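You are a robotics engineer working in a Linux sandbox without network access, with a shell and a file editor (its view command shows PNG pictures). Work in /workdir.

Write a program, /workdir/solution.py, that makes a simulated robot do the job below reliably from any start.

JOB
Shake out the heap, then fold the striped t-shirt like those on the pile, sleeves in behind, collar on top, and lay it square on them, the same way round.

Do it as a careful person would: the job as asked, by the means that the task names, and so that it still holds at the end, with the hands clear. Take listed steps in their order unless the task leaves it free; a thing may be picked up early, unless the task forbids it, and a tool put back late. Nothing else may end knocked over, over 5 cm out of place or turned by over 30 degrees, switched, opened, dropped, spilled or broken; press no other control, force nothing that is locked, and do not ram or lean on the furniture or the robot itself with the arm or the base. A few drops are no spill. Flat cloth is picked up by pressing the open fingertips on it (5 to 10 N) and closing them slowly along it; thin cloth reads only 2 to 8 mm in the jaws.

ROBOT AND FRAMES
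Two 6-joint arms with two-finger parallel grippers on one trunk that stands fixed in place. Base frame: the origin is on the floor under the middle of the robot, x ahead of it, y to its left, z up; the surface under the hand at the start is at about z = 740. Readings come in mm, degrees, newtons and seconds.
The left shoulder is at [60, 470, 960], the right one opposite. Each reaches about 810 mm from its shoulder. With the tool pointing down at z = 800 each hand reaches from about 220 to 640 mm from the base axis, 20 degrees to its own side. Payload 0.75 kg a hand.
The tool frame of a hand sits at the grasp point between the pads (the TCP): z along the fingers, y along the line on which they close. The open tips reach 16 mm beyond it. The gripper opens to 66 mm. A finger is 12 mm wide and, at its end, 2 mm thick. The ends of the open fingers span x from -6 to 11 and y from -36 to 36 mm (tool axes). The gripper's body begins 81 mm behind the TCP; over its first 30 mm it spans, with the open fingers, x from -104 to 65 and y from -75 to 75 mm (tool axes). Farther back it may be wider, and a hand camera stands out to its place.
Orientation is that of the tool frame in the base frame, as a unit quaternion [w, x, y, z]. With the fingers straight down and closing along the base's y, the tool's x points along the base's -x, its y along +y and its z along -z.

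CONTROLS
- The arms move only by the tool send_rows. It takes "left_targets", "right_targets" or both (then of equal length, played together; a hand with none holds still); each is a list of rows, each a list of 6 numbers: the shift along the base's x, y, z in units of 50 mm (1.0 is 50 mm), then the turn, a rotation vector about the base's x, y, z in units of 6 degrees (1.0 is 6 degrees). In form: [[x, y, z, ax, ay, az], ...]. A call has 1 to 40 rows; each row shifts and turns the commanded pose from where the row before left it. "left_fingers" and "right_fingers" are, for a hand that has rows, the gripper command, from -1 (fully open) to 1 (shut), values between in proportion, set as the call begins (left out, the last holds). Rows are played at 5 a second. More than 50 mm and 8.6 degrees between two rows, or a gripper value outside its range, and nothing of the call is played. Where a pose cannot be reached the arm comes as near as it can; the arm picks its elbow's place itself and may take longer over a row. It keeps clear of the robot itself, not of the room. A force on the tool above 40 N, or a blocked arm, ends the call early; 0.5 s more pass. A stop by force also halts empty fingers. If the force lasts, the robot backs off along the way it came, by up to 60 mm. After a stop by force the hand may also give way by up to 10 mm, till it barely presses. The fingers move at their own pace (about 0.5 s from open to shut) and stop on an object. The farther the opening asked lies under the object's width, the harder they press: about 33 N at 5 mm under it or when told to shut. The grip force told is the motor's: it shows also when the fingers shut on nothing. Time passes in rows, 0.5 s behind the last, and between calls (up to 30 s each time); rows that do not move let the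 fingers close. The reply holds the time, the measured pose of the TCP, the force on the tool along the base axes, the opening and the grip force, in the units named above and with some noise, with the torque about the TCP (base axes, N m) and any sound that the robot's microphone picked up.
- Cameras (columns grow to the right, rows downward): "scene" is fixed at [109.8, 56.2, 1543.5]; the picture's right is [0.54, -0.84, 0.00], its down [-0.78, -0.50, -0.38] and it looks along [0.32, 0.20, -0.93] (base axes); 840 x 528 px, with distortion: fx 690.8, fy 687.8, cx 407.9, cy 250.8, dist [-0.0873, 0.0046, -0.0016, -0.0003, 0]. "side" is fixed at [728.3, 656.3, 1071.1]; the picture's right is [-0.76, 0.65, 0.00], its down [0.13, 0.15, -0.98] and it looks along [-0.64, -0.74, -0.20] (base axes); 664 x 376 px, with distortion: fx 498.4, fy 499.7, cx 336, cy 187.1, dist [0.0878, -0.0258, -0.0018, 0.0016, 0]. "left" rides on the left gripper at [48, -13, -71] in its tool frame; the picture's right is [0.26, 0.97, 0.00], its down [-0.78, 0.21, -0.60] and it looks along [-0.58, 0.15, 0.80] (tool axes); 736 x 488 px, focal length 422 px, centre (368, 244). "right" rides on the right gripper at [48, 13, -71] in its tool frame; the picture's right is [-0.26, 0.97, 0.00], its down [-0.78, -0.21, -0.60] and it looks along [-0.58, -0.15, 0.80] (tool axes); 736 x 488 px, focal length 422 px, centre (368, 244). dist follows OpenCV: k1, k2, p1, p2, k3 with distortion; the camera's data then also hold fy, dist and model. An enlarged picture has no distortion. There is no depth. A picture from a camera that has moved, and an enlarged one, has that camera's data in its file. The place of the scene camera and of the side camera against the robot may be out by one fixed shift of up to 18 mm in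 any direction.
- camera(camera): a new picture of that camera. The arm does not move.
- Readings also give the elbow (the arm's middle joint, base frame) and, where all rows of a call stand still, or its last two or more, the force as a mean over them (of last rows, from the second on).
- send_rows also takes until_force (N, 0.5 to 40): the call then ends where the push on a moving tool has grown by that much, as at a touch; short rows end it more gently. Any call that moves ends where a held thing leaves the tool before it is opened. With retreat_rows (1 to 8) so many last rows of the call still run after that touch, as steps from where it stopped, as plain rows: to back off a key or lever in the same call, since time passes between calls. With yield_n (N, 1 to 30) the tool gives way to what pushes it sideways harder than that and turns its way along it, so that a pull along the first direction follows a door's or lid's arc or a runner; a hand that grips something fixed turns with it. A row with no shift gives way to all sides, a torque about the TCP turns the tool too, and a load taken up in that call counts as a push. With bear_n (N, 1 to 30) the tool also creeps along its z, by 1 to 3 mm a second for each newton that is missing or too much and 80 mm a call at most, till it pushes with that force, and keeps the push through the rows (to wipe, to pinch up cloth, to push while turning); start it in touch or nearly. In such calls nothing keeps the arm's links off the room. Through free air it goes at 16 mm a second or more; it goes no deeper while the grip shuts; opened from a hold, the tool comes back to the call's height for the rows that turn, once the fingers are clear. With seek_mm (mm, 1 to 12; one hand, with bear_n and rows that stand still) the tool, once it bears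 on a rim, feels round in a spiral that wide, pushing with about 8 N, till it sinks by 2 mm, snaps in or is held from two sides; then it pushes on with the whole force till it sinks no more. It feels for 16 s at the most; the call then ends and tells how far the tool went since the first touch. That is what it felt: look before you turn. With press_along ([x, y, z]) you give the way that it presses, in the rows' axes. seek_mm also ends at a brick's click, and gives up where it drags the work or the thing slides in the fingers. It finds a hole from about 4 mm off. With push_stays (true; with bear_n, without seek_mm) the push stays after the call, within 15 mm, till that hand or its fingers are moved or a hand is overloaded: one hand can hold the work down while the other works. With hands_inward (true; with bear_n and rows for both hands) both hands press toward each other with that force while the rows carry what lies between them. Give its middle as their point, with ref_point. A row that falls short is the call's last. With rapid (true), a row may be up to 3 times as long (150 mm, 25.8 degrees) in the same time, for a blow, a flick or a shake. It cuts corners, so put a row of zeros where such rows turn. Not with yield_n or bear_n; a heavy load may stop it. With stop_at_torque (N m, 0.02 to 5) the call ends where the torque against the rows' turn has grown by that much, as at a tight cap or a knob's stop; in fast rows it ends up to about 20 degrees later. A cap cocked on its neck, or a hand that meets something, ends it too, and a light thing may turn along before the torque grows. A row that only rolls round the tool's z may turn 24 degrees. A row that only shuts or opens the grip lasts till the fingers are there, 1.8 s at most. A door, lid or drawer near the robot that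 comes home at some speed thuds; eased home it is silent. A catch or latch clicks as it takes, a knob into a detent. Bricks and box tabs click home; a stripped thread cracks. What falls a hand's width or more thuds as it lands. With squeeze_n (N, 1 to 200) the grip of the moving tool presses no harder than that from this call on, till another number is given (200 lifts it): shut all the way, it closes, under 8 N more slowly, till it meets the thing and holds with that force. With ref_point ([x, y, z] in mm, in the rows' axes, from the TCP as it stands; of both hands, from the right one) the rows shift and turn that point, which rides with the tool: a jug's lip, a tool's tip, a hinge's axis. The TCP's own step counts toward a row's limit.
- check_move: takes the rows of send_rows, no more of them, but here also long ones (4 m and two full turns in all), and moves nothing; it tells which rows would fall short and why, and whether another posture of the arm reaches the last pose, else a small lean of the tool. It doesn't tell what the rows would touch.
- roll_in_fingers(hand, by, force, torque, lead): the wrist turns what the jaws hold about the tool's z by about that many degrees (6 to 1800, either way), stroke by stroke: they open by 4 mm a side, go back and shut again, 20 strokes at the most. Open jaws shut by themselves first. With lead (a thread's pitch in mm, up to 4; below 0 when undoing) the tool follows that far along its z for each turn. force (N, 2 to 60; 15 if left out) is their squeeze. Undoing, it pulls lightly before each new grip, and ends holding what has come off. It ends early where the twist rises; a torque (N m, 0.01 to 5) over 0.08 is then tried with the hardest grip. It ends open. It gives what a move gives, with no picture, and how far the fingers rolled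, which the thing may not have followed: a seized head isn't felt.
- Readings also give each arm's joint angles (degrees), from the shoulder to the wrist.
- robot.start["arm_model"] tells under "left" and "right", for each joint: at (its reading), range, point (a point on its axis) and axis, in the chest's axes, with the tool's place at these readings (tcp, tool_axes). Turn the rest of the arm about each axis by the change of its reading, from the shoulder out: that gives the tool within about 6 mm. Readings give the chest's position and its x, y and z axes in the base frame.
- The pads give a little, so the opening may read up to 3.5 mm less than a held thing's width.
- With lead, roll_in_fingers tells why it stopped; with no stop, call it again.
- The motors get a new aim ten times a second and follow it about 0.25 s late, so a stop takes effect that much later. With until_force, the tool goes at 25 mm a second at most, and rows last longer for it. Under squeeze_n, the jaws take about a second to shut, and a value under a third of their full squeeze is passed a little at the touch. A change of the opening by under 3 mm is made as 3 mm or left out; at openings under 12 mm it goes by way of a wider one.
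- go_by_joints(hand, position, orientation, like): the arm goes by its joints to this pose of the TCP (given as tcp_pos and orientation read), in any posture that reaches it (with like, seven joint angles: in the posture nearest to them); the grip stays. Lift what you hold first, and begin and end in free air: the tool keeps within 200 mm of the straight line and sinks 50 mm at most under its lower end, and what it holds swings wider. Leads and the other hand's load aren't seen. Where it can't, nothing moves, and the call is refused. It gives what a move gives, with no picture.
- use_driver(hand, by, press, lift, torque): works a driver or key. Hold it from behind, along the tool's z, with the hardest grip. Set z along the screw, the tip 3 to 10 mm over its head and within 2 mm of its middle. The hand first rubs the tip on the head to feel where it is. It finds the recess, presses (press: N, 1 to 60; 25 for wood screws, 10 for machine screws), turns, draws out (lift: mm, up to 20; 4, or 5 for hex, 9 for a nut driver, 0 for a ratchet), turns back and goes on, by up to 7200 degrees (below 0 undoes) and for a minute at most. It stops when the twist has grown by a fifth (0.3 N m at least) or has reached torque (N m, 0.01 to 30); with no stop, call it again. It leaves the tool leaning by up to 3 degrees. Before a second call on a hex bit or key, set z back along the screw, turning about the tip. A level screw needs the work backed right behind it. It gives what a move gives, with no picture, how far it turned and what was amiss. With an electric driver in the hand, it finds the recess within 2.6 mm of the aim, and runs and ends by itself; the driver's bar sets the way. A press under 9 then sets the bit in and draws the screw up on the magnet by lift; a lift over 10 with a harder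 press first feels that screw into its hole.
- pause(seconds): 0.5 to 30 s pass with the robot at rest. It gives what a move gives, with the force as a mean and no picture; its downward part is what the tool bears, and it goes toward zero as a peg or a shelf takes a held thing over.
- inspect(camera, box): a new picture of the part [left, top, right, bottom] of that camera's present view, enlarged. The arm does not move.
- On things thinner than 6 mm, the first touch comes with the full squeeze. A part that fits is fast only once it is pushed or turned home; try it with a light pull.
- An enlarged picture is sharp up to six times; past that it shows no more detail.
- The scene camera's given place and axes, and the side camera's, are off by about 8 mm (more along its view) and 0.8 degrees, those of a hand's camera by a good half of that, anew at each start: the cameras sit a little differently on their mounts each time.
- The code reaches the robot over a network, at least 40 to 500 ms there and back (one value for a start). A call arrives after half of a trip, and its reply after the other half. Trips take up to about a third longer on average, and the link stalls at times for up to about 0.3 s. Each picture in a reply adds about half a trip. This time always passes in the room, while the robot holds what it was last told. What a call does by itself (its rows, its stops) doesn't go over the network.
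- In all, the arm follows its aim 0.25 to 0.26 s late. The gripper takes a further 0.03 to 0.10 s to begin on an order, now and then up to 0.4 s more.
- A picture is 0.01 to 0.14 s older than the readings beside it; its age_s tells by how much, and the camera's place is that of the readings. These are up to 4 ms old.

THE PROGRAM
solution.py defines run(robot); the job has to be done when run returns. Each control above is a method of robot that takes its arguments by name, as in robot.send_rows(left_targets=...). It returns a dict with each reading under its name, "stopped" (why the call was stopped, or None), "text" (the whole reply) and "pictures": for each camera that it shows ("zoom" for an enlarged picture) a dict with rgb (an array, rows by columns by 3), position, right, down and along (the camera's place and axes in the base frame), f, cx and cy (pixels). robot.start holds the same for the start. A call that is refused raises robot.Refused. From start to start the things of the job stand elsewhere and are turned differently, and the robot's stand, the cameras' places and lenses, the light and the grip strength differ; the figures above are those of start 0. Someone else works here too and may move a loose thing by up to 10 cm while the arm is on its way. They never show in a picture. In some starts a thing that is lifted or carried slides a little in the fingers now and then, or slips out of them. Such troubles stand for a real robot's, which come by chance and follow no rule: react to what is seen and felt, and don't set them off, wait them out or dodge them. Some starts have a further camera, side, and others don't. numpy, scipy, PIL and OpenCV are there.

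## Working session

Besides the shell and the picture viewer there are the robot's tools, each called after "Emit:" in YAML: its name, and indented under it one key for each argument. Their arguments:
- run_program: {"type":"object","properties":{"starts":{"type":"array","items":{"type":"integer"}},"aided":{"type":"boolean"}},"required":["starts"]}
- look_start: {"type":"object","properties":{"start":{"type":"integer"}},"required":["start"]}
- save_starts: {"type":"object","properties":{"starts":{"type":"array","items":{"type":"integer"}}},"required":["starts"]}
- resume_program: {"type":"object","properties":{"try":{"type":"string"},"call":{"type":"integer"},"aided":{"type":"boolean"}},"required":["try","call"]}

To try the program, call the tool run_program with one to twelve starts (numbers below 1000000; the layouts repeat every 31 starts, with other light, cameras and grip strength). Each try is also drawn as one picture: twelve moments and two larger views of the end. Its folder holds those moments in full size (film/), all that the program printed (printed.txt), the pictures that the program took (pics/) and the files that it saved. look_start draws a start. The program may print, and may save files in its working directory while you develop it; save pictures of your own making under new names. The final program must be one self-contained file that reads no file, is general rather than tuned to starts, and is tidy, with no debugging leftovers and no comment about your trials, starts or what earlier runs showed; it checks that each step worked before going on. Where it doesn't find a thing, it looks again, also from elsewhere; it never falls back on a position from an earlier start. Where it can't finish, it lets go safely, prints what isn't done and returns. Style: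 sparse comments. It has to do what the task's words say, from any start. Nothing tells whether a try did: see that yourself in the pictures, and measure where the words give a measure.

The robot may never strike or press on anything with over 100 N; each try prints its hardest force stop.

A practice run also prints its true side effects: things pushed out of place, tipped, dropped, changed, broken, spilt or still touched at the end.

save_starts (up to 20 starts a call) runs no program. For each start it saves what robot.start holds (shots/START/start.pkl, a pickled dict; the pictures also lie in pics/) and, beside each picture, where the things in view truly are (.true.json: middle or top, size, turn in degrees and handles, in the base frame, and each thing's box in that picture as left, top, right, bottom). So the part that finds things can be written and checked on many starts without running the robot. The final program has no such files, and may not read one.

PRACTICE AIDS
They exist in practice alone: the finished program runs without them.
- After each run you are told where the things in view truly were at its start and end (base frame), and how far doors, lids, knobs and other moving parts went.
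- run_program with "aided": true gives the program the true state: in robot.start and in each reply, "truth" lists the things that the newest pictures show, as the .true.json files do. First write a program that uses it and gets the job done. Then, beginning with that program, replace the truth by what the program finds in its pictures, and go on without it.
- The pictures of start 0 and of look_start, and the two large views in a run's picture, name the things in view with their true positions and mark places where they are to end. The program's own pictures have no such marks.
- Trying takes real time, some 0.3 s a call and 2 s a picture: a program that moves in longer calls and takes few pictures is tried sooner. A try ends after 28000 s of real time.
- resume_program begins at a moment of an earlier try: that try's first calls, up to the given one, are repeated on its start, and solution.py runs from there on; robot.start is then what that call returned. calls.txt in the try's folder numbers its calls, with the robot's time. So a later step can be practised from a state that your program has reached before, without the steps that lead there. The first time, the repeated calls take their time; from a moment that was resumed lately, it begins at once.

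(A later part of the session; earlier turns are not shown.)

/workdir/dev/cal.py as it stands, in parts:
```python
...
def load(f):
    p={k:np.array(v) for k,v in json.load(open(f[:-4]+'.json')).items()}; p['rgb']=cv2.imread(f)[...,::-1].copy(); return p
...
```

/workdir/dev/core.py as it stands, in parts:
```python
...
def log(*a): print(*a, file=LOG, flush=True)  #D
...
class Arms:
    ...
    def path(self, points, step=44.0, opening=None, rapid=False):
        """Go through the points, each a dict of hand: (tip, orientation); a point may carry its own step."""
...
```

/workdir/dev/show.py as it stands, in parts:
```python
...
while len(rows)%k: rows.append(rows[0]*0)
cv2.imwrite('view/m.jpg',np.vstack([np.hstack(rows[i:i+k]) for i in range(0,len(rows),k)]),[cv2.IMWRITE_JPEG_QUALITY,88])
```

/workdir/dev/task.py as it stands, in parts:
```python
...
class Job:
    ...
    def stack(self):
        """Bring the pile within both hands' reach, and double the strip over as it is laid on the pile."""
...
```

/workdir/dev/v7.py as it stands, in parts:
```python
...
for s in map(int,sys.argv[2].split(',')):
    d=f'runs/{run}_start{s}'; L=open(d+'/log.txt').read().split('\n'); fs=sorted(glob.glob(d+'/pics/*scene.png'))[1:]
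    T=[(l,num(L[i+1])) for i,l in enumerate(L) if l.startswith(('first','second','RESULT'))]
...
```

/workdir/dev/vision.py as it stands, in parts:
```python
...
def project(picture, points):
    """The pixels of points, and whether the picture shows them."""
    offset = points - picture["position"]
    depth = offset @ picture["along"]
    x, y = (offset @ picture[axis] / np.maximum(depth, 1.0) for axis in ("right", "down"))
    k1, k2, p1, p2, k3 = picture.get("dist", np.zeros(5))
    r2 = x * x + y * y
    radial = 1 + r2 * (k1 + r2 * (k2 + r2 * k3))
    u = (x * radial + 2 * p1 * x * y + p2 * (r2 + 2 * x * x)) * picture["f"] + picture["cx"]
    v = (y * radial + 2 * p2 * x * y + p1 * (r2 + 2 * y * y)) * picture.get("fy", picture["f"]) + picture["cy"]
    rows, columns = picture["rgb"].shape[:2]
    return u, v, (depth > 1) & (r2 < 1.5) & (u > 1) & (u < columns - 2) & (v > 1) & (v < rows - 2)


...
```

```bash
cd /workdir; for s in 65 69 66; do echo == $s; grep -E "^  (pile|push)|!!" runs/017_start$s/log.txt | cut -c1-130; done; for s in 73 88 75; do echo == $s; grep -B5 '!!' runs/017_start$s/log.txt | grep -v "  hem"| cut -c1-200; done; grep -h "peek" runs/017*/log.txt | awk '{printf "%s", $0; if (NR%2==0) print ""}' | sed 's/  peek//g; s/\. / /g; s/\.\]/]/g; s/ 740//g; s/  */ /g'
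```

```text
== 65
  pile 700.0 (434,285 @-15.3) ([420.0, 318.0, 801.0], -19.0)
  push (434,285 @-15.3) travel 43 turn 15 drift 0 offset 69 -> (439,328 @-0.0)
  pile 700.0 (435,296 @-13.3) ([422.0, 328.0, 801.0], -17.0)
  push (435,296 @-13.3) travel 37 turn 13 drift 0 offset 69 -> (439,333 @0.0)
  pile 700.0 (436,302 @-13.4) ([424.0, 337.0, 801.0], -14.0)
  push (436,302 @-13.4) travel 37 turn 13 drift 0 offset 69 -> (441,339 @-0.0)
  pile 700.0 (437,308 @-12.0) ([425.0, 341.0, 801.0], -13.0)
  push (437,308 @-12.0) travel 34 turn 12 drift 0 offset 69 -> (440,341 @-0.0)
  pile 700.0 (437,307 @-11.9) ([425.0, 341.0, 801.0], -13.0)
  push (437,307 @-11.9) travel 33 turn 12 drift 0 offset 69 -> (440,340 @0.0)
  pile 700.0 (436,307 @-11.8) ([425.0, 341.0, 801.0], -13.0)
  push (436,307 @-11.8) travel 33 turn 12 drift 0 offset 69 -> (440,340 @0.0)
== 69
  pile 600.0 (383,277 @-0.6) ([373.0, 262.0, 801.0], 0.0)
  push (383,277 @-0.6) travel 108 turn 1 drift -1 offset 2 -> (383,385 @0.0)
  pile 700.0 (327,423 @5.4) ([363.0, 388.0, 801.0], 6.0)
  push (327,423 @5.4) travel -41 turn -5 drift 13 offset -12 -> (343,383 @-0.0)
  pile 700.0 (327,422 @5.0) ([362.0, 387.0, 801.0], 5.0)
  push (327,422 @5.0) travel -40 turn -5 drift 13 offset -13 -> (342,383 @0.0)
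  pile 700.0 (328,422 @4.7) ([363.0, 387.0, 801.0], 5.0)
  push (328,422 @4.7) travel -39 turn -5 drift 13 offset -15 -> (343,383 @-0.0)
  pile 700.0 (328,422 @4.7) ([363.0, 386.0, 801.0], 5.0)
  push (328,422 @4.7) travel -39 turn -5 drift 13 offset -15 -> (342,383 @-0.0)
  pile 700.0 (328,422 @4.2) ([363.0, 386.0, 801.0], 5.0)
  push (328,422 @4.2) travel -39 turn -4 drift 13 offset -16 -> (342,383 @-0.0)
== 66
  pile 600.0 (386,489 @-18.4) ([385.0, 489.0, 801.0], -16.0)
  push (386,489 @-18.4) travel -52 turn 18 drift 0 offset -69 -> (377,438 @0.0)
  pile 600.0 (377,440 @-4.9) ([377.0, 440.0, 801.0], -2.0)
  push (377,440 @-4.9) travel -221 turn 5 drift -17 offset 5 -> (350,220 @-0.0)
  pile 600.0 (335,221 @0.6) ([337.0, 228.0, 801.0], -3.0)
  push (335,221 @0.6) travel 215 turn 0 drift 45 offset -24 -> (377,436 @0.6)
  pile 600.0 (363,419 @11.4) ([377.0, 439.0, 801.0], -1.0)
  push (363,419 @11.4) travel 71 turn -30 drift 19 offset -71 -> (386,489 @-18.4)
  pile 600.0 (387,473 @17.4) ([388.0, 500.0, 801.0], -17.0)
  push (387,473 @17.4) travel 50 turn -18 drift -1 offset -66 -> (378,523 @-0.5)
  pile 600.0 (380,497 @9.7) ([383.0, 529.0, 801.0], -23.0)
  push (380,497 @9.7) travel 39 turn -14 drift 6 offset -80 -> (384,537 @-4.4)
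  pile 600.0 (380,509 @8.7) ([384.0, 540.0, 801.0], -24.0)
  push (380,509 @8.7) travel 38 turn -14 drift 7 offset -80 -> (386,547 @-4.9)
  pile 600.0 (379,522 @5.8) ([384.0, 552.0, 801.0], -26.0)
  push (379,522 @5.8) travel 34 turn -12 drift 10 offset -80 -> (389,556 @-6.3)
== 73
placed t=164.0 real=1208 l:[253. 260. 830.] e[-0.  2. -3.] F[10. -4. -5.] w5.8 r:[259. 140. 822.] e[  7.  -5. -11.] F[10. 21. -1.] w6.5
bundle t=171.0 real=1251 l:[ 329.  559. 1079.] e[-1. -1. -1.] F[-10.  -4.  -8.] w25.6 r:[ 329. -556. 1087.] e[-1.  4.  7.] F[-10.   4. -10.] w25.6
  push (330,200 @-0.8) travel 388 turn -7 drift -20 offset 2 -> (339,589 @-8.1)
!! t=185.1 real=1310 l:[328. 422. 742.] e[  2. -58.   4.] F[ 4.  3. -0.] w65.5 r:[ 329. -559. 1089.] e[-1.  1.  9.] F[ 3. -1.  2.] w25.6
== 88
  push (365,574 @13.8) travel -39 turn -14 drift 0 offset 69 -> (370,535 @-0.0)
pushed t=138.3 real=1000 l:[437. 658. 741.] e[-2. 14.  3.] F[-7.  8. 12.] w65.7 r:[ 335. -559. 1086.] e[5. 1. 6.] F[ 4. -1. -2.] w22.2
  pile 600.0 (366,541 @4.5) ([361.0, 535.0, 801.0], 6.0)
  push (366,541 @4.5) travel -318 turn -5 drift -29 offset 13 -> (350,222 @0.0)
!! t=153.5 real=1019 l:[375. 464. 741.] e[ 12. 133.   3.] F[-2. -3.  1.] w66.0 r:[ 334. -559. 1087.] e[4. 1. 7.] F[-2.  0. -1.] w22.2
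== 75
press t=69.0 real=619 l:[612.  72. 747.] e[ 2.  4. 16.] F[-4.  4. 18.] w47.3 r:[272. 103. 744.] e[ 1.  0. 11.] F[-3. -9.  9.] w1.8
shut t=70.2 real=631 l:[601.  58. 745.] e[ -9. -10.  14.] F[-12.   3.  15.] w0.0 r:[272. 103. 744.] e[ 1.  0. 11.] F[-2. -9. 10.] w1.8
!! t=72.3 real=657 l:[614.  73. 748.] e[ 5.  5. 19.] F[12. -8.  2.] w59.5 r:[272. 103. 744.] e[ 1.  0. 11.] F[-2. -3.  2.] w1.8
 left [398 284] [ -1 -15 0] True right [458 50] [-8 -7 0] True
 left [248 212] [4 2 0] True right [253 -89] [-3 -1 0] True
 left [506 48] [ 6 -9 0] True left [356 230] [-4 6 0] True
 right [452 -18] [-18 15 0] False left [258 175] [ 4 -5 0] True
 right [ 280 -130 ] [-0 2 0] True left [394 86] [-3 9 0] True
 right [ 476 -150 ] [-4 29 0] False left [254 178] [ 6 -12 0] True
 right [ 255 -131 ] [ 7 -9 0] True left [386 172] [-12 -13 0] True
 right [532 -28] [-17 0 0] True left [243 187] [ 8 -8 0] True
 right [ 225 -117 ] [16 2 0] False left [416 258] [-13 7 0] True
 right [442 18] [-16 5 0] False left [230 212] [ 2 -20 0] True
 right [224 -85] [ 8 -6 0] True left [402 194] [-4 0 0] True
 right [478 -34] [-11 3 0] False left [257 183] [4 8 0] True
 right [ 249 -117 ] [5 3 0] True left [310 124] [ 8 -15 0] True
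 right [ 406 -104 ] [-5 -2 0] False left [253 179] [ 4 -3 0] True
 right [ 257 -127 ] [7 3 0] False left [360 86] [-20 -8 0] True
 right [ 508 -116 ] [-28 13 0] False left [255 185] [ 12 -12 0] True
 right [ 261 -123 ] [ 2 -3 0] True left [524 138] [ 12 -15 0] True
 left [372 308] [-4 -1 0] True right [478 50] [-13 5 0] False
 left [248 252] [10 -6 0] True right [231 -57] [10 2 0] True
 left [402 76] [-8 3 0] True right [ 522 -150 ] [-29 21 0] False
 left [235 177] [21 -7 0] True right [ 244 -134 ] [13 7 0] True
```

```bash
cd /workdir; cat > dev/show2.py <<'E'
"""show2.py run starts tags: scene picture nearest before each log tag, rectified and shift-corrected via calls order."""
import sys,glob,json,cv2,numpy as np,os,re
run,starts,tags=sys.argv[1],sys.argv[2].split(','),sys.argv[3].split(','); per=int(sys.argv[4]) if len(sys.argv)>4 else 1; SC=float(os.environ.get('SC',0.42))
def proj(p,X):
    d=X-p['position']; x=d@p['right']/(d@p['along']); y=d@p['down']/(d@p['along'])
    k=p.get('dist',np.zeros(5)); r2=x*x+y*y; f=1+k[0]*r2+k[1]*r2*r2
    return np.stack([(x*f+2*k[2]*x*y+k[3]*(r2+2*x*x))*p['f']+p['cx'],(y*f+k[2]*(r2+2*y*y)+2*k[3]*x*y)*p.get('fy',p['f'])+p['cy']],-1)
WIN={'heap':(260,-260,745),'first':(260,-260,745),'second':(230,-230,745),'half':(230,-230,745),'strip':(140,-140,750),'placed':(370,60,830),'bundle':(370,60,830),'end':(620,260,830)}
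rows=[]
for s in starts:
    d=f'runs/{run}_start{s}'; calls=[l.split() for l in open(d+'/calls.txt') if re.match(r'\s*\d+ ',l)]; T={int(c[0]):float(c[1]) for c in calls}
    L=open(d+'/log.txt').read().split('\n'); ims=[]
    for tag in tags:
        tag,_,cam=tag.partition(':'); cam=cam or 'scene'; y0,y1,z=WIN[tag]; h=int(520*SC); w=int((y0-y1)*SC); x0,x1=690,170
        if z>800: w=int(h*(y0-y1)/350); x0,x1=530,180
        if cam!='scene': w=h
        ts=[float(re.search(r't=([\d.]+)',l).group(1)) for l in L if l.startswith(tag+' ')]
        fs=[f for f in sorted(glob.glob(d+f'/pics/*_{cam}.png')) if ts and 0<=T.get(int(os.path.basename(f)[:3]),-9)-ts[-1]+.01<3]
        if not fs: ims.append(np.zeros((h,w,3),'u1')); continue
        f=fs[0]; im=cv2.imread(f); p={k:np.array(v) for k,v in json.load(open(f[:-4]+'.json')).items()}
        if cam=='scene':
            X,Y=np.meshgrid(np.linspace(x0,x1,h),np.linspace(y0,y1,w),indexing='ij'); uv=proj(p,np.stack([X,Y,X*0+z],-1)).astype('f4'); im=cv2.remap(im,uv[...,0],uv[...,1],cv2.INTER_AREA)
        else:
            hsv=cv2.cvtColor(im,cv2.COLOR_BGR2HSV); m=cv2.erode(((hsv[...,0]>85)&(hsv[...,0]<115)&(hsv[...,1]>60)&(hsv[...,2]>50)).astype('u1'),np.ones((3,3)))
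            y,x=np.nonzero(m); im=cv2.resize(cv2.getRectSubPix(im,(260,260),(float(np.median(x)),float(np.median(y))) if len(x) else (300,200)),(w,h),interpolation=cv2.INTER_AREA)
        im=np.clip(im*(215/max(1,np.percentile(im,97))),0,255).astype('u1')
        if not ims: cv2.putText(im,s,(2,14),0,0.5,(0,0,0),3);cv2.putText(im,s,(2,14),0,0.5,(255,255,255),1)
        ims.append(im)
    rows.append(np.pad(np.hstack(ims),((0,2),(0,4),(0,0))))
while len(rows)%per: rows.append(rows[0]*0)
cv2.imwrite('view/m.jpg',np.vstack([np.hstack(rows[i:i+per]) for i in range(0,len(rows),per)]),[cv2.IMWRITE_JPEG_QUALITY,88])
E
python3 dev/show2.py 017 62,66,73,88,83,90,67,70,75,82 first,second,strip,bundle,bundle:side 2; for s in 62 66 73 88 83 90 67 70 75 82; do echo "$s $(grep variant runs/017_start$s/log.txt | cut -c9-12) $(grep '^shut' runs/017_start$s/log.txt | grep -o ' w[0-9.]*' | tr -d '\n')"; grep -A1 -E "^second" runs/017_start$s/log.txt | tail -1 | cut -c1-130;  grep outline runs/017_start$s/log.txt | sed -n '1p;3p' | sed 's/\.[0-9]*//g' ; done
```

```text
62 0 {'  w5.4 w3.4 w6.5 w4.3 w6.7 w7.0 w6.3 w6.5 w7.9 w6.1
    hem [194. 115. 742.] [ 224. -183.  744.] slv [ 500. -164.  741.] [504. 176. 755.] neck [613. -32. 742.] 0.89 772.0
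  outline (624,2 @4) hem 218 last 592 [[149, 157, 158, 208, 177], [-151, -159, -160, -190, -165]]
  outline (626,3 @3) hem 208 last 598 [[86, 89, 82, 92, 88], [-84, -84, -85, -84, -86]]
66 4 {'  w3.9 w66.0 w6.0 w3.7 w3.9 w3.9 w2.8 w2.1 w2.1 w2.8 w5.3 w7.8
    hem [219. 161. 742.] [195. -97. 745.] slv [ 492. -152.  748.] [513. 185. 747.] neck [610. -18. 751.] 0.84 771.0
  outline (620,-12 @-4) hem 216 last 590 [[143, 155, 155, 201, 153], [-137, -153, -158, -189, -183]]
  outline (628,-10 @-5) hem 206 last 596 [[65, 78, 85, 82, 82], [-85, -76, -71, -89, -96]]
73 11 {  w3.6 w2.2 w4.3 w3.6 w4.0 w5.0 w2.9 w2.2 w5.8 w6.5
    hem [206. 109. 742.] [ 229. -142.  742.] slv [ 536. -180.  741.] [494. 210. 752.] neck [589.  -3. 742.] 0.82 778.0
  outline (637,18 @6) hem 214 last 452 [[152, 163, 160, 215, 145], [-141, -144, -149, -3, 139]]
  outline (625,-8 @2) hem 202 last 472 [[85, 90, 80, 89, nan], [-80, -76, -75, -24, nan]]
88 26 {  w3.9 w66.0 w3.9 w3.0 w4.8 w3.3 w5.4 w0.0 w5.1 w2.1 w6.0 w3.3
    hem [202. 162. 742.] [ 208. -148.  751.] slv [ 515. -146.  748.] [513. 211. 741.] neck [594.  -4. 745.] 0.86 770.0
  outline (620,12 @0) hem 214 last 588 [[154, 162, 161, 204, 185], [-165, -161, -154, -195, -192]]
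83 21 {  w4.0 w2.5 w3.4 w4.0 w5.0 w5.3 w2.8 w2.8 w8.4 w5.6
    hem [208. 156. 743.] [ 216. -145.  742.] slv [ 516. -168.  741.] [499. 170. 747.] neck [611. -17. 742.] 0.87 771.0
  outline (626,-15 @-2) hem 208 last 598 [[154, 161, 164, 193, 176], [-160, -161, -157, -198, -182]]
  outline (636,-14 @-2) hem 204 last 610 [[93, 94, 92, 91, 89], [-86, -97, -94, -92, -90]]
90 28 {  w3.4 w2.2 w4.3 w3.8 w3.6 w4.3 w3.1 w6.0 w6.2 w7.7
    hem [199. 136. 745.] [ 203. -159.  745.] slv [ 488. -179.  741.] [505. 186. 752.] neck [582. -20. 742.] 0.85 778.0
  outline (618,-1 @1) hem 206 last 588 [[151, 163, 159, 198, 187], [-156, -162, -163, -199, -185]]
  outline (626,4 @1) hem 196 last 594 [[89, 93, 93, 91, 87], [-90, -88, -86, -90, -94]]
67 5 {'  w3.3 w3.6 w4.3 w3.6 w2.6 w6.9 w2.6 w2.6 w4.0 w7.3
    hem [214. 157. 743.] [ 220. -129.  748.] slv [ 510. -165.  744.] [532. 210. 741.] neck [621.  -8. 748.] 0.89 772.0
  outline (641,-13 @-3) hem 218 last 608 [[150, 158, 160, 221, 133], [-147, -160, -162, -211, -171]]
  outline (638,-14 @-3) hem 212 last 610 [[88, 88, 86, 80, 96], [-90, -89, -86, -91, -92]]
70 8 {'  w3.3 w3.3 w3.9 w3.3 w4.2 w4.2 w2.7 w4.2 w7.5 w5.4
    hem [202. 135. 746.] [ 212. -154.  742.] slv [ 489. -163.  741.] [503. 177. 750.] neck [595. -28. 742.] 0.86 780.0
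  outline (620,-13 @0) hem 214 last 588 [[153, 159, 156, 197, 177], [-141, -160, -163, -200, -170]]
  outline (626,-27 @-2) hem 204 last 594 [[86, 86, 88, 88, 89], [-77, -91, -89, -89, -86]]
75 13 {  w3.9 w2.3 w3.9 w3.6 w0.0 w1.8 w0.0 w1.8
    hem [214. 159. 742.] [ 219. -136.  742.] slv [ 496. -182.  741.] [511. 169. 747.] neck [602. -18. 742.] 0.85 773.0
  outline (643,-17 @-5) hem 220 last 418 [[141, 147, 150, 184, nan], [-154, -164, -167, -19, nan]]
82 20 {  w4.0 w2.2 w4.0 w3.8 w4.8 w3.8 w6.0 w5.0 w7.6 w6.6
    hem [218. 137. 742.] [ 205. -147.  744.] slv [ 504. -154.  741.] [524. 184. 751.] neck [599. -33. 742.] 0.84 776.0
  outline (616,-1 @0) hem 216 last 590 [[151, 159, 156, 184, 176], [-146, -160, -161, -183, -177]]
  outline (632,-3 @-0) hem 208 last 606 [[89, 86, 86, 79, 87], [-86, -89, -85, -86, -82]]
```

View /workdir/view/m.jpg

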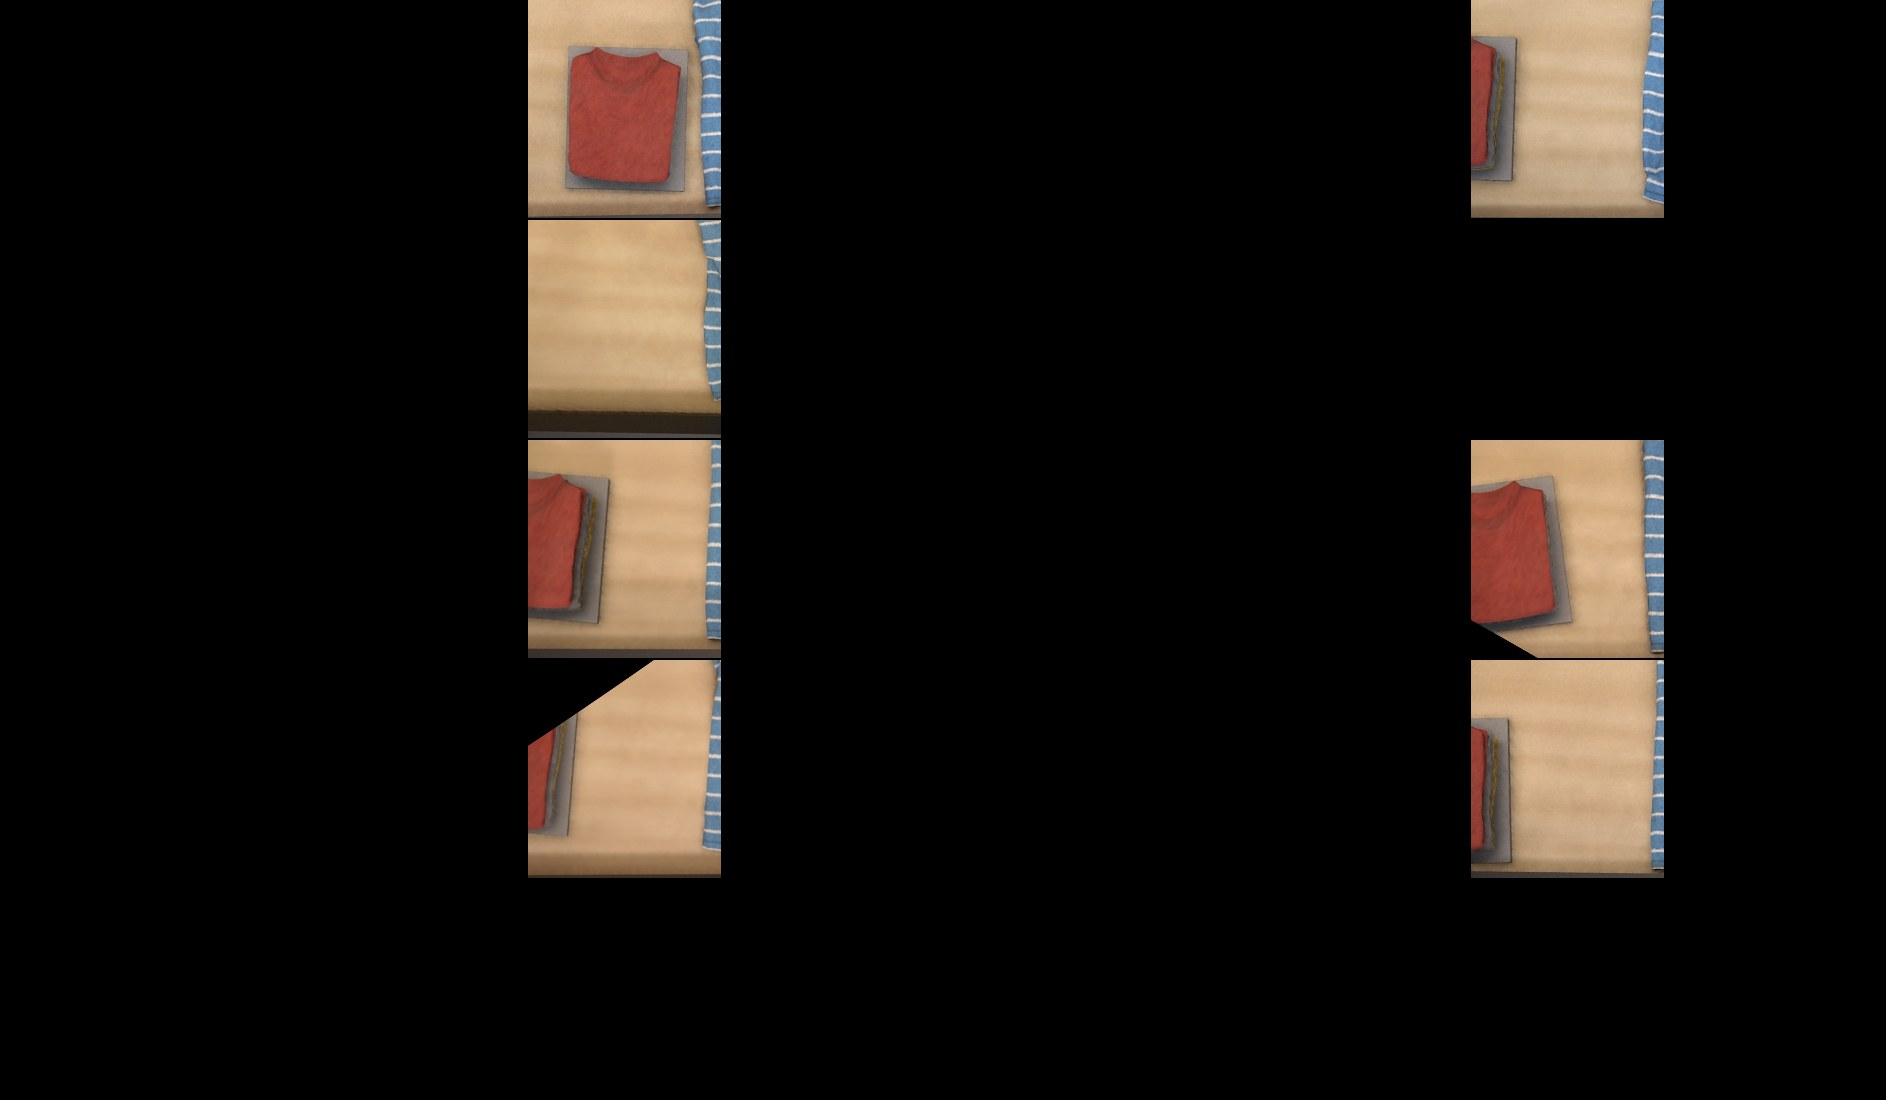

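```bash
cd /workdir; ls runs/017_start62/pics | grep png | tr '\n' ' '; grep -n camera runs/017_start62/calls.txt | tr '\n' ';'; grep -E "^(heap|first|second|strip|placed|bundle|end) " runs/017_start62/log.txt | cut -c1-20
```

```text
000_left.png 000_right.png 000_scene.png 000_side.png 002_scene.png 004_scene.png 006_left.png 007_right.png 020_scene.png 022_left.png 023_right.png 037_scene.png 058_scene.png 060_scene.png 067_scene.png 074_scene.png 076_scene.png 082_scene.png 086_scene.png 087_side.png 094_scene.png 2:2 3.4 s camera;4:4 4.3 s camera;6:6 8.7 s camera;7:7 8.8 s camera;16:16 32.0 s camera;18:18 35.7 s camera;19:19 35.8 s camera;28:28 59.2 s camera;42:42 103.1 s camera;44:44 104.5 s camera;50:50 119.8 s camera;56:56 132.5 s camera;58:58 133.4 s camera;63:63 146.8 s camera;67:67 153.8 s camera;68:68 153.9 s camera;74:74 171.0 s camera;heap t=4.3 real=8 l:
first t=31.9 real=31
second t=59.1 real=5
strip t=103.1 real=8
placed t=146.8 real=
bundle t=153.8 real=
end t=171.8 real=124
```

```bash
cd /workdir; python3 - <<'E'
s=open('dev/show2.py').read()
s=s.replace("T={int(c[0]):float(c[1]) for c in calls}","T=dict(zip([f for f in sorted(glob.glob(d+'/pics/*.png')) if '/000_' not in f],[float(c[1]) for c in calls if c[3]=='camera']))")
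s=s.replace("T.get(int(os.path.basename(f)[:3]),-9)","T.get(f,-9)")
open('dev/show2.py','w').write(s)
E
python3 dev/show2.py 017 62,66,73,88,83,90,67,70,75,82 first,second,strip,bundle,bundle:side 2
```

```text
(no output)
```

View /workdir/view/m.jpg

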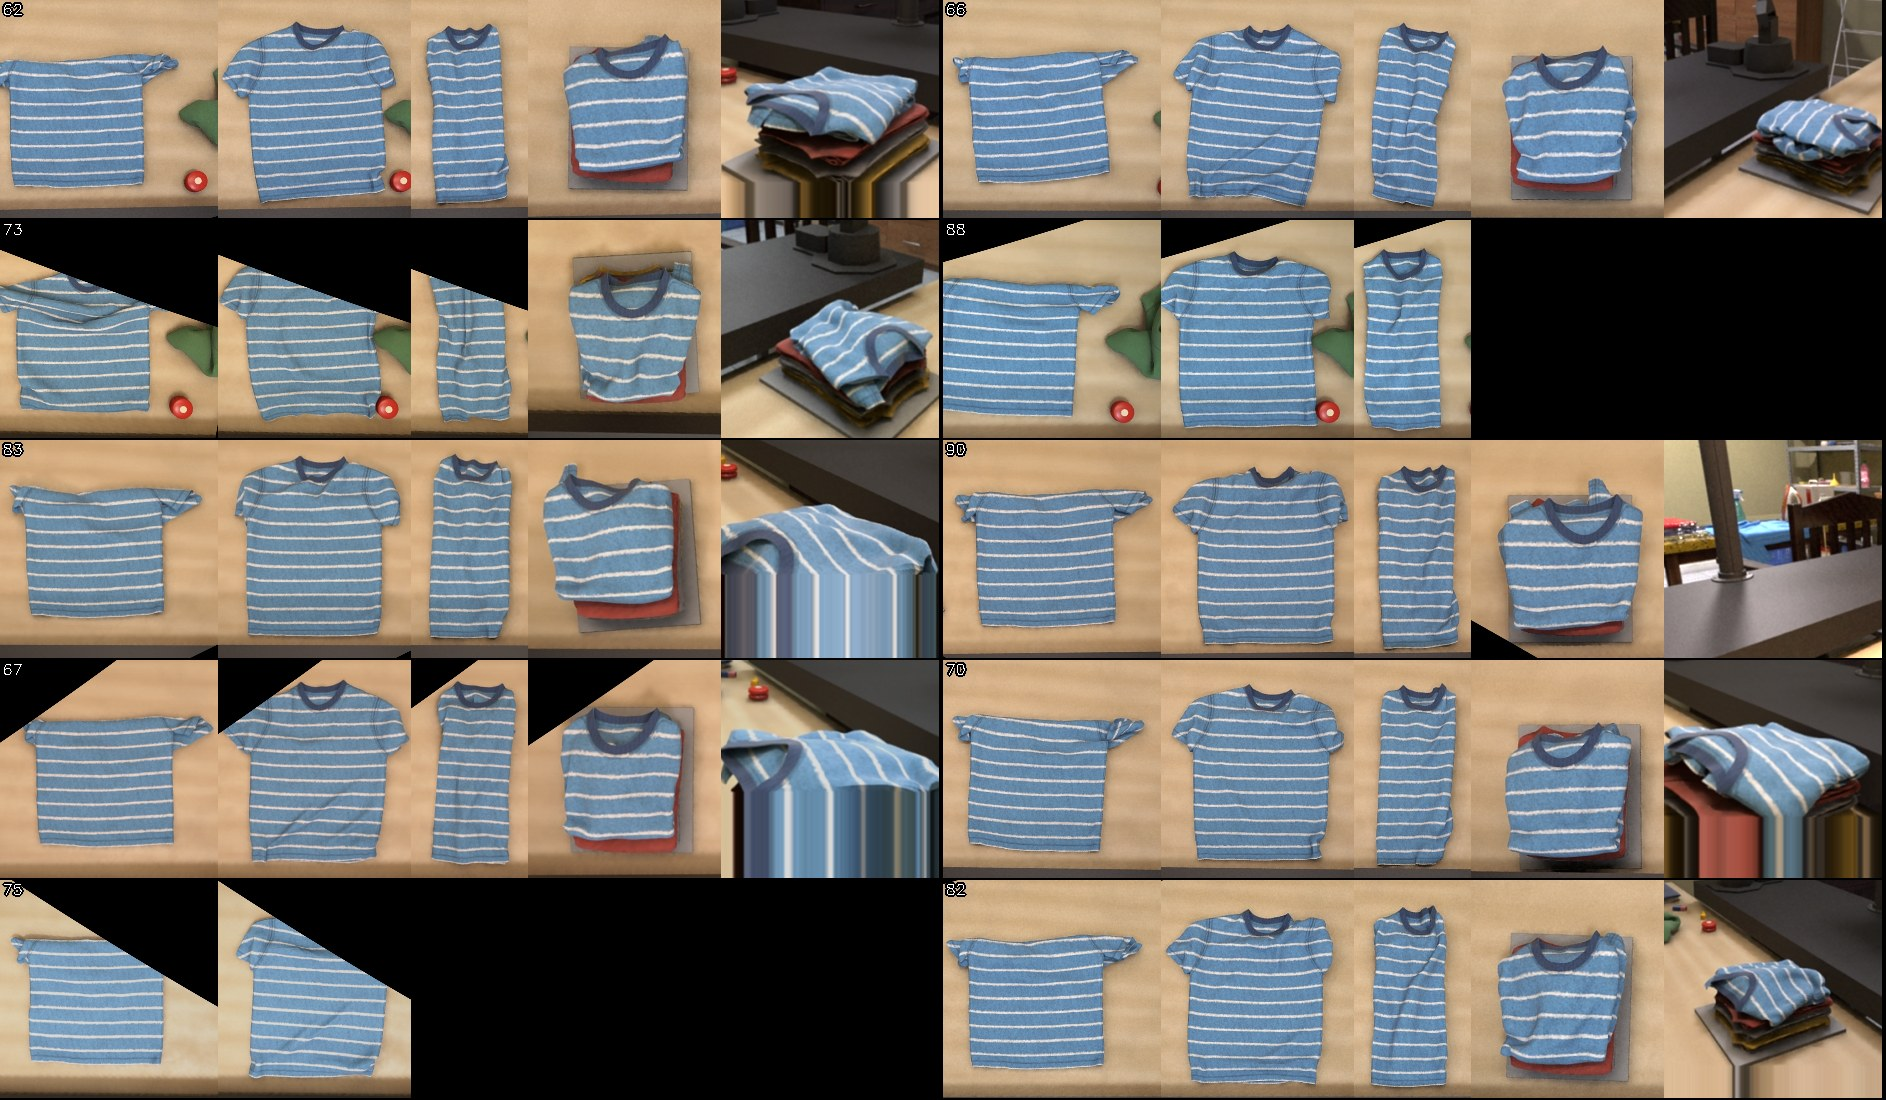

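```bash
cd /workdir; cat > dev/st.py <<'E'
import re,sys,glob,numpy as np
np.set_printoptions(suppress=True,precision=0,linewidth=200)
num=lambda s:[np.array(x.replace(',',' ').split(),float) for x in re.findall(r'\[([-0-9., ]+)\]',s)]
for run in sys.argv[1].split(','):
  for d in sorted(glob.glob(f'runs/{run}_start*')):
    L=open(d+'/log.txt').read().split('\n'); ix=lambda t,a=0:next((i for i,l in enumerate(L) if i>a and l.startswith(t)),None)
    i=ix('first')
    if not i: continue
    j=ix('press',i); p=num(L[j]); T=num(L[i+1]); k=ix('laid',j); q=num(L[k])
    print(d[5:],'L',(p[0]-T[0])[:2],'R',(p[3]-T[1])[:2],'dist',np.linalg.norm(p[0]-p[3]).round(),'laid',(q[0]-q[3])[1],'Fy',q[2][1],q[5][1],'hem',np.linalg.norm(np.subtract(*num(L[ix('second')+1])[:2])).round(),'neck',num(L[ix('second')+1])[4][0])
E
python3 dev/st.py 016,017; for s in 62 73 83 90 67 70 82; do echo == $s;  grep -E -A1 "^(bundle|end)" runs/017_start$s/log.txt | grep "  hem" | sed 's/.*neck/neck/' | tr '\n' ' '; echo; grep -E "^  (pile|push)" runs/017_start$s/log.txt | cut -c1-130 | sed 's/\.0//g; s/, 801//; s/travel/t/; s/offset/o/; s/  p[a-z]*//' | paste - - ; done
```

```text
016_start10 L [ 20. -21.] R [17. 20.] dist 272.0 laid 271.0 Fy 7.0 -7.0 hem 298.0 neck 637.0
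016_start13 L [ 21. -22.] R [15. 18.] dist 268.0 laid 269.0 Fy 6.0 -6.0 hem 314.0 neck 638.0
016_start2 L [ 16. -23.] R [21. 20.] dist 267.0 laid 269.0 Fy 3.0 -8.0 hem 295.0 neck 632.0
016_start20 L [ 20. -20.] R [17. 22.] dist 267.0 laid 268.0 Fy 6.0 -8.0 hem 303.0 neck 635.0
016_start21 L [ 18. -21.] R [20. 24.] dist 260.0 laid 265.0 Fy 7.0 -7.0 hem 298.0 neck 635.0
016_start22 L [ 19. -23.] R [17. 18.] dist 273.0 laid 269.0 Fy 8.0 -6.0 hem 309.0 neck 638.0
016_start27 L [ 19. -22.] R [18. 20.] dist 268.0 laid 273.0 Fy 10.0 -9.0 hem 309.0 neck 636.0
016_start28 L [ 17. -21.] R [14. 19.] dist 270.0 laid 271.0 Fy 3.0 -10.0 hem 319.0 neck 639.0
016_start5 L [ 20. -21.] R [18. 21.] dist 263.0 laid 268.0 Fy 7.0 -8.0 hem 309.0 neck 631.0
016_start6 L [ 18. -22.] R [20. 21.] dist 269.0 laid 268.0 Fy 11.0 -2.0 hem 297.0 neck 631.0
016_start8 L [ 19. -25.] R [18. 17.] dist 269.0 laid 267.0 Fy -1.0 -5.0 hem 317.0 neck 633.0
016_start9 L [ 18. -22.] R [18. 21.] dist 267.0 laid 268.0 Fy 8.0 -6.0 hem 297.0 neck 630.0
017_start62 L [ 30. -27.] R [28. 30.] dist 251.0 laid 269.0 Fy 6.0 -3.0 hem 300.0 neck 613.0
017_start66 L [ 24. -31.] R [20. 30.] dist 247.0 laid 261.0 Fy 3.0 -4.0 hem 259.0 neck 610.0
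017_start67 L [ 21. -34.] R [21. 25.] dist 252.0 laid 264.0 Fy 4.0 -5.0 hem 286.0 neck 621.0
017_start70 L [ 22. -36.] R [31. 24.] dist 244.0 laid 261.0 Fy 4.0 -3.0 hem 289.0 neck 595.0
017_start73 L [ 15. -38.] R [19. 26.] dist 230.0 laid 256.0 Fy 0.0 -0.0 hem 252.0 neck 589.0
017_start75 L [ 24. -20.] R [25. 32.] dist 254.0 laid 265.0 Fy 8.0 -7.0 hem 295.0 neck 602.0
017_start82 L [ 24. -28.] R [27. 32.] dist 244.0 laid 255.0 Fy 1.0 0.0 hem 284.0 neck 599.0
017_start83 L [ 28. -31.] R [19. 29.] dist 246.0 laid 262.0 Fy 4.0 -4.0 hem 301.0 neck 611.0
017_start88 L [ 27. -38.] R [31. 24.] dist 248.0 laid 265.0 Fy 6.0 -3.0 hem 310.0 neck 594.0
017_start90 L [ 26. -35.] R [27. 31.] dist 239.0 laid 255.0 Fy 1.0 -3.0 hem 295.0 neck 582.0
== 62
neck [447. 185. 835.] 0.26 856.0 neck [483. 497. 834.] 0.26 856.0 
 600 (385,514 @4) ([388, 506], 6)	 (385,514 @4) t -310 turn -4 drift -46 o 19 -> (350,202 @0)
 600 (351,217 @-6.8) None	 (351,217 @-6.8) t -15 turn 7 drift -1 o -80 -> (350,202 @-0)
 600 (350,202 @0.3) None	 (350,202 @0.3) t 310 turn 4 drift 47 o -15 -> (385,514 @4)
 600 (394,502 @13.5) ([382, 501], 3)	
== 73
neck [425. 199. 822.] 0.25 864.0 
 600 (339,589 @-8.1) ([325, 598], -4)	 (339,589 @-8.1) t -23 turn 8 drift 0 o -68 -> (338,567 @-0)
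 600 (338,556 @4.5) ([325, 571], 2)	 (338,556 @4.5) t -362 turn -5 drift -13 o 6 -> (339,194 @0)
 600 (330,200 @-0.8) None	 (330,200 @-0.8) t 388 turn -7 drift -20 o 2 -> (339,589 @-8.1)
== 83
neck [436. 241. 825.] 0.26 861.0 neck [451. 467. 823.] 0.26 861.0 
 600 (384,473 @-29.9) ([380, 468], -30)	 (384,473 @-29.9) t -84 turn 30 drift 0 o -69 -> (362,392 @0)
 600 (362,388 @-6.2) ([360, 384], -5)	 (362,388 @-6.2) t -174 turn 6 drift -3 o -5 -> (350,214 @-0)
 600 (351,221 @0.9) None	 (351,221 @0.9) t 168 turn 0 drift 14 o -9 -> (362,389 @0.9)
 600 (369,399 @0.8) ([347, 388], 4)	 (369,399 @0.8) t 75 turn -31 drift -4 o -47 -> (384,473 @-29.9)
 600 (386,496 @-24.9) ([360, 496], -20)	 (386,496 @-24.9) t -22 turn -5 drift 7 o 6 -> (382,473 @-29.9)
 600 (382,486 @-26.3) ([356, 487], -23)	
== 90
neck [411. 196. 837.] 0.28 862.0 neck [400. 435. 837.] 0.28 862.0 
 600 (327,427 @28.1) ([333, 418], 29)	 (327,427 @28.1) t -79 turn -28 drift 0 o 69 -> (346,351 @-0)
 600 (345,352 @6) ([350, 342], 7)	 (345,352 @6) t -137 turn -6 drift -25 o 29 -> (327,214 @-0)
 600 (324,222 @3.5) None	 (324,222 @3.5) t 138 turn 0 drift 30 o -24 -> (345,361 @3.5)
 600 (352,380 @13.5) ([344, 358], 2)	 (352,380 @13.5) t 54 turn 15 drift -7 o 67 -> (327,427 @28.1)
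 600 (314,440 @35.8) ([312, 435], 14)	
== 67
neck [441. 216. 827.] 0.24 868.0 neck [468. 431. 827.] 0.24 868.0 
 600 (373,445 @-6.6) ([372, 438], -5)	 (373,445 @-6.6) t -225 turn 7 drift -10 o -1 -> (350,220 @0)
 600 (343,226 @-3.6) None	 (343,226 @-3.6) t 220 turn -3 drift 10 o -8 -> (373,445 @-6.6)
 700 (381,462 @-14.8) ([361, 442], -6)	
== 70
neck [388. 205. 837.] 0.25 861.0 neck [404. 445. 837.] 0.25 861.0 
 600 (321,442 @-1) ([320, 440], 2)	 (321,442 @-1) t -244 turn 1 drift 2 o -2 -> (321,198 @0)
 600 (310,205 @-3.5) None	 (310,205 @-3.5) t 237 turn 3 drift 2 o 1 -> (321,442 @-1)
 600 (335,447 @-3.7) ([329, 442], 1)	
== 82
neck [430. 200. 816.] 0.24 864.0 neck [487. 408. 815.] 0.25 863.0 
 600 (400,435 @-11.5) ([396, 425], -9)	 (400,435 @-11.5) t -32 turn 12 drift 0 o -69 -> (397,403 @0)
 600 (397,410 @-4.8) ([393, 401], -2)	 (397,410 @-4.8) t -200 turn 5 drift -39 o 18 -> (350,212 @0)
 600 (339,220 @-6.6) None	 (339,220 @-6.6) t 221 turn -5 drift 26 o -18 -> (400,435 @-11.5)
 600 (408,438 @-18.4) ([395, 433], -13)	
```

```bash
cd /workdir; python3 - <<'E'
import cv2,glob,numpy as np
ims=[]
for s in (66,67,83,90,70,75):
    fs=sorted(glob.glob(f'runs/017_start{s}/pics/*_right.png'))[1]
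    ims.append(cv2.resize(cv2.imread(fs),(368,244)))
cv2.imwrite('view/a.jpg',np.vstack([np.hstack(ims[:3]),np.hstack(ims[3:])]))
E
```

```text
(no output)
```

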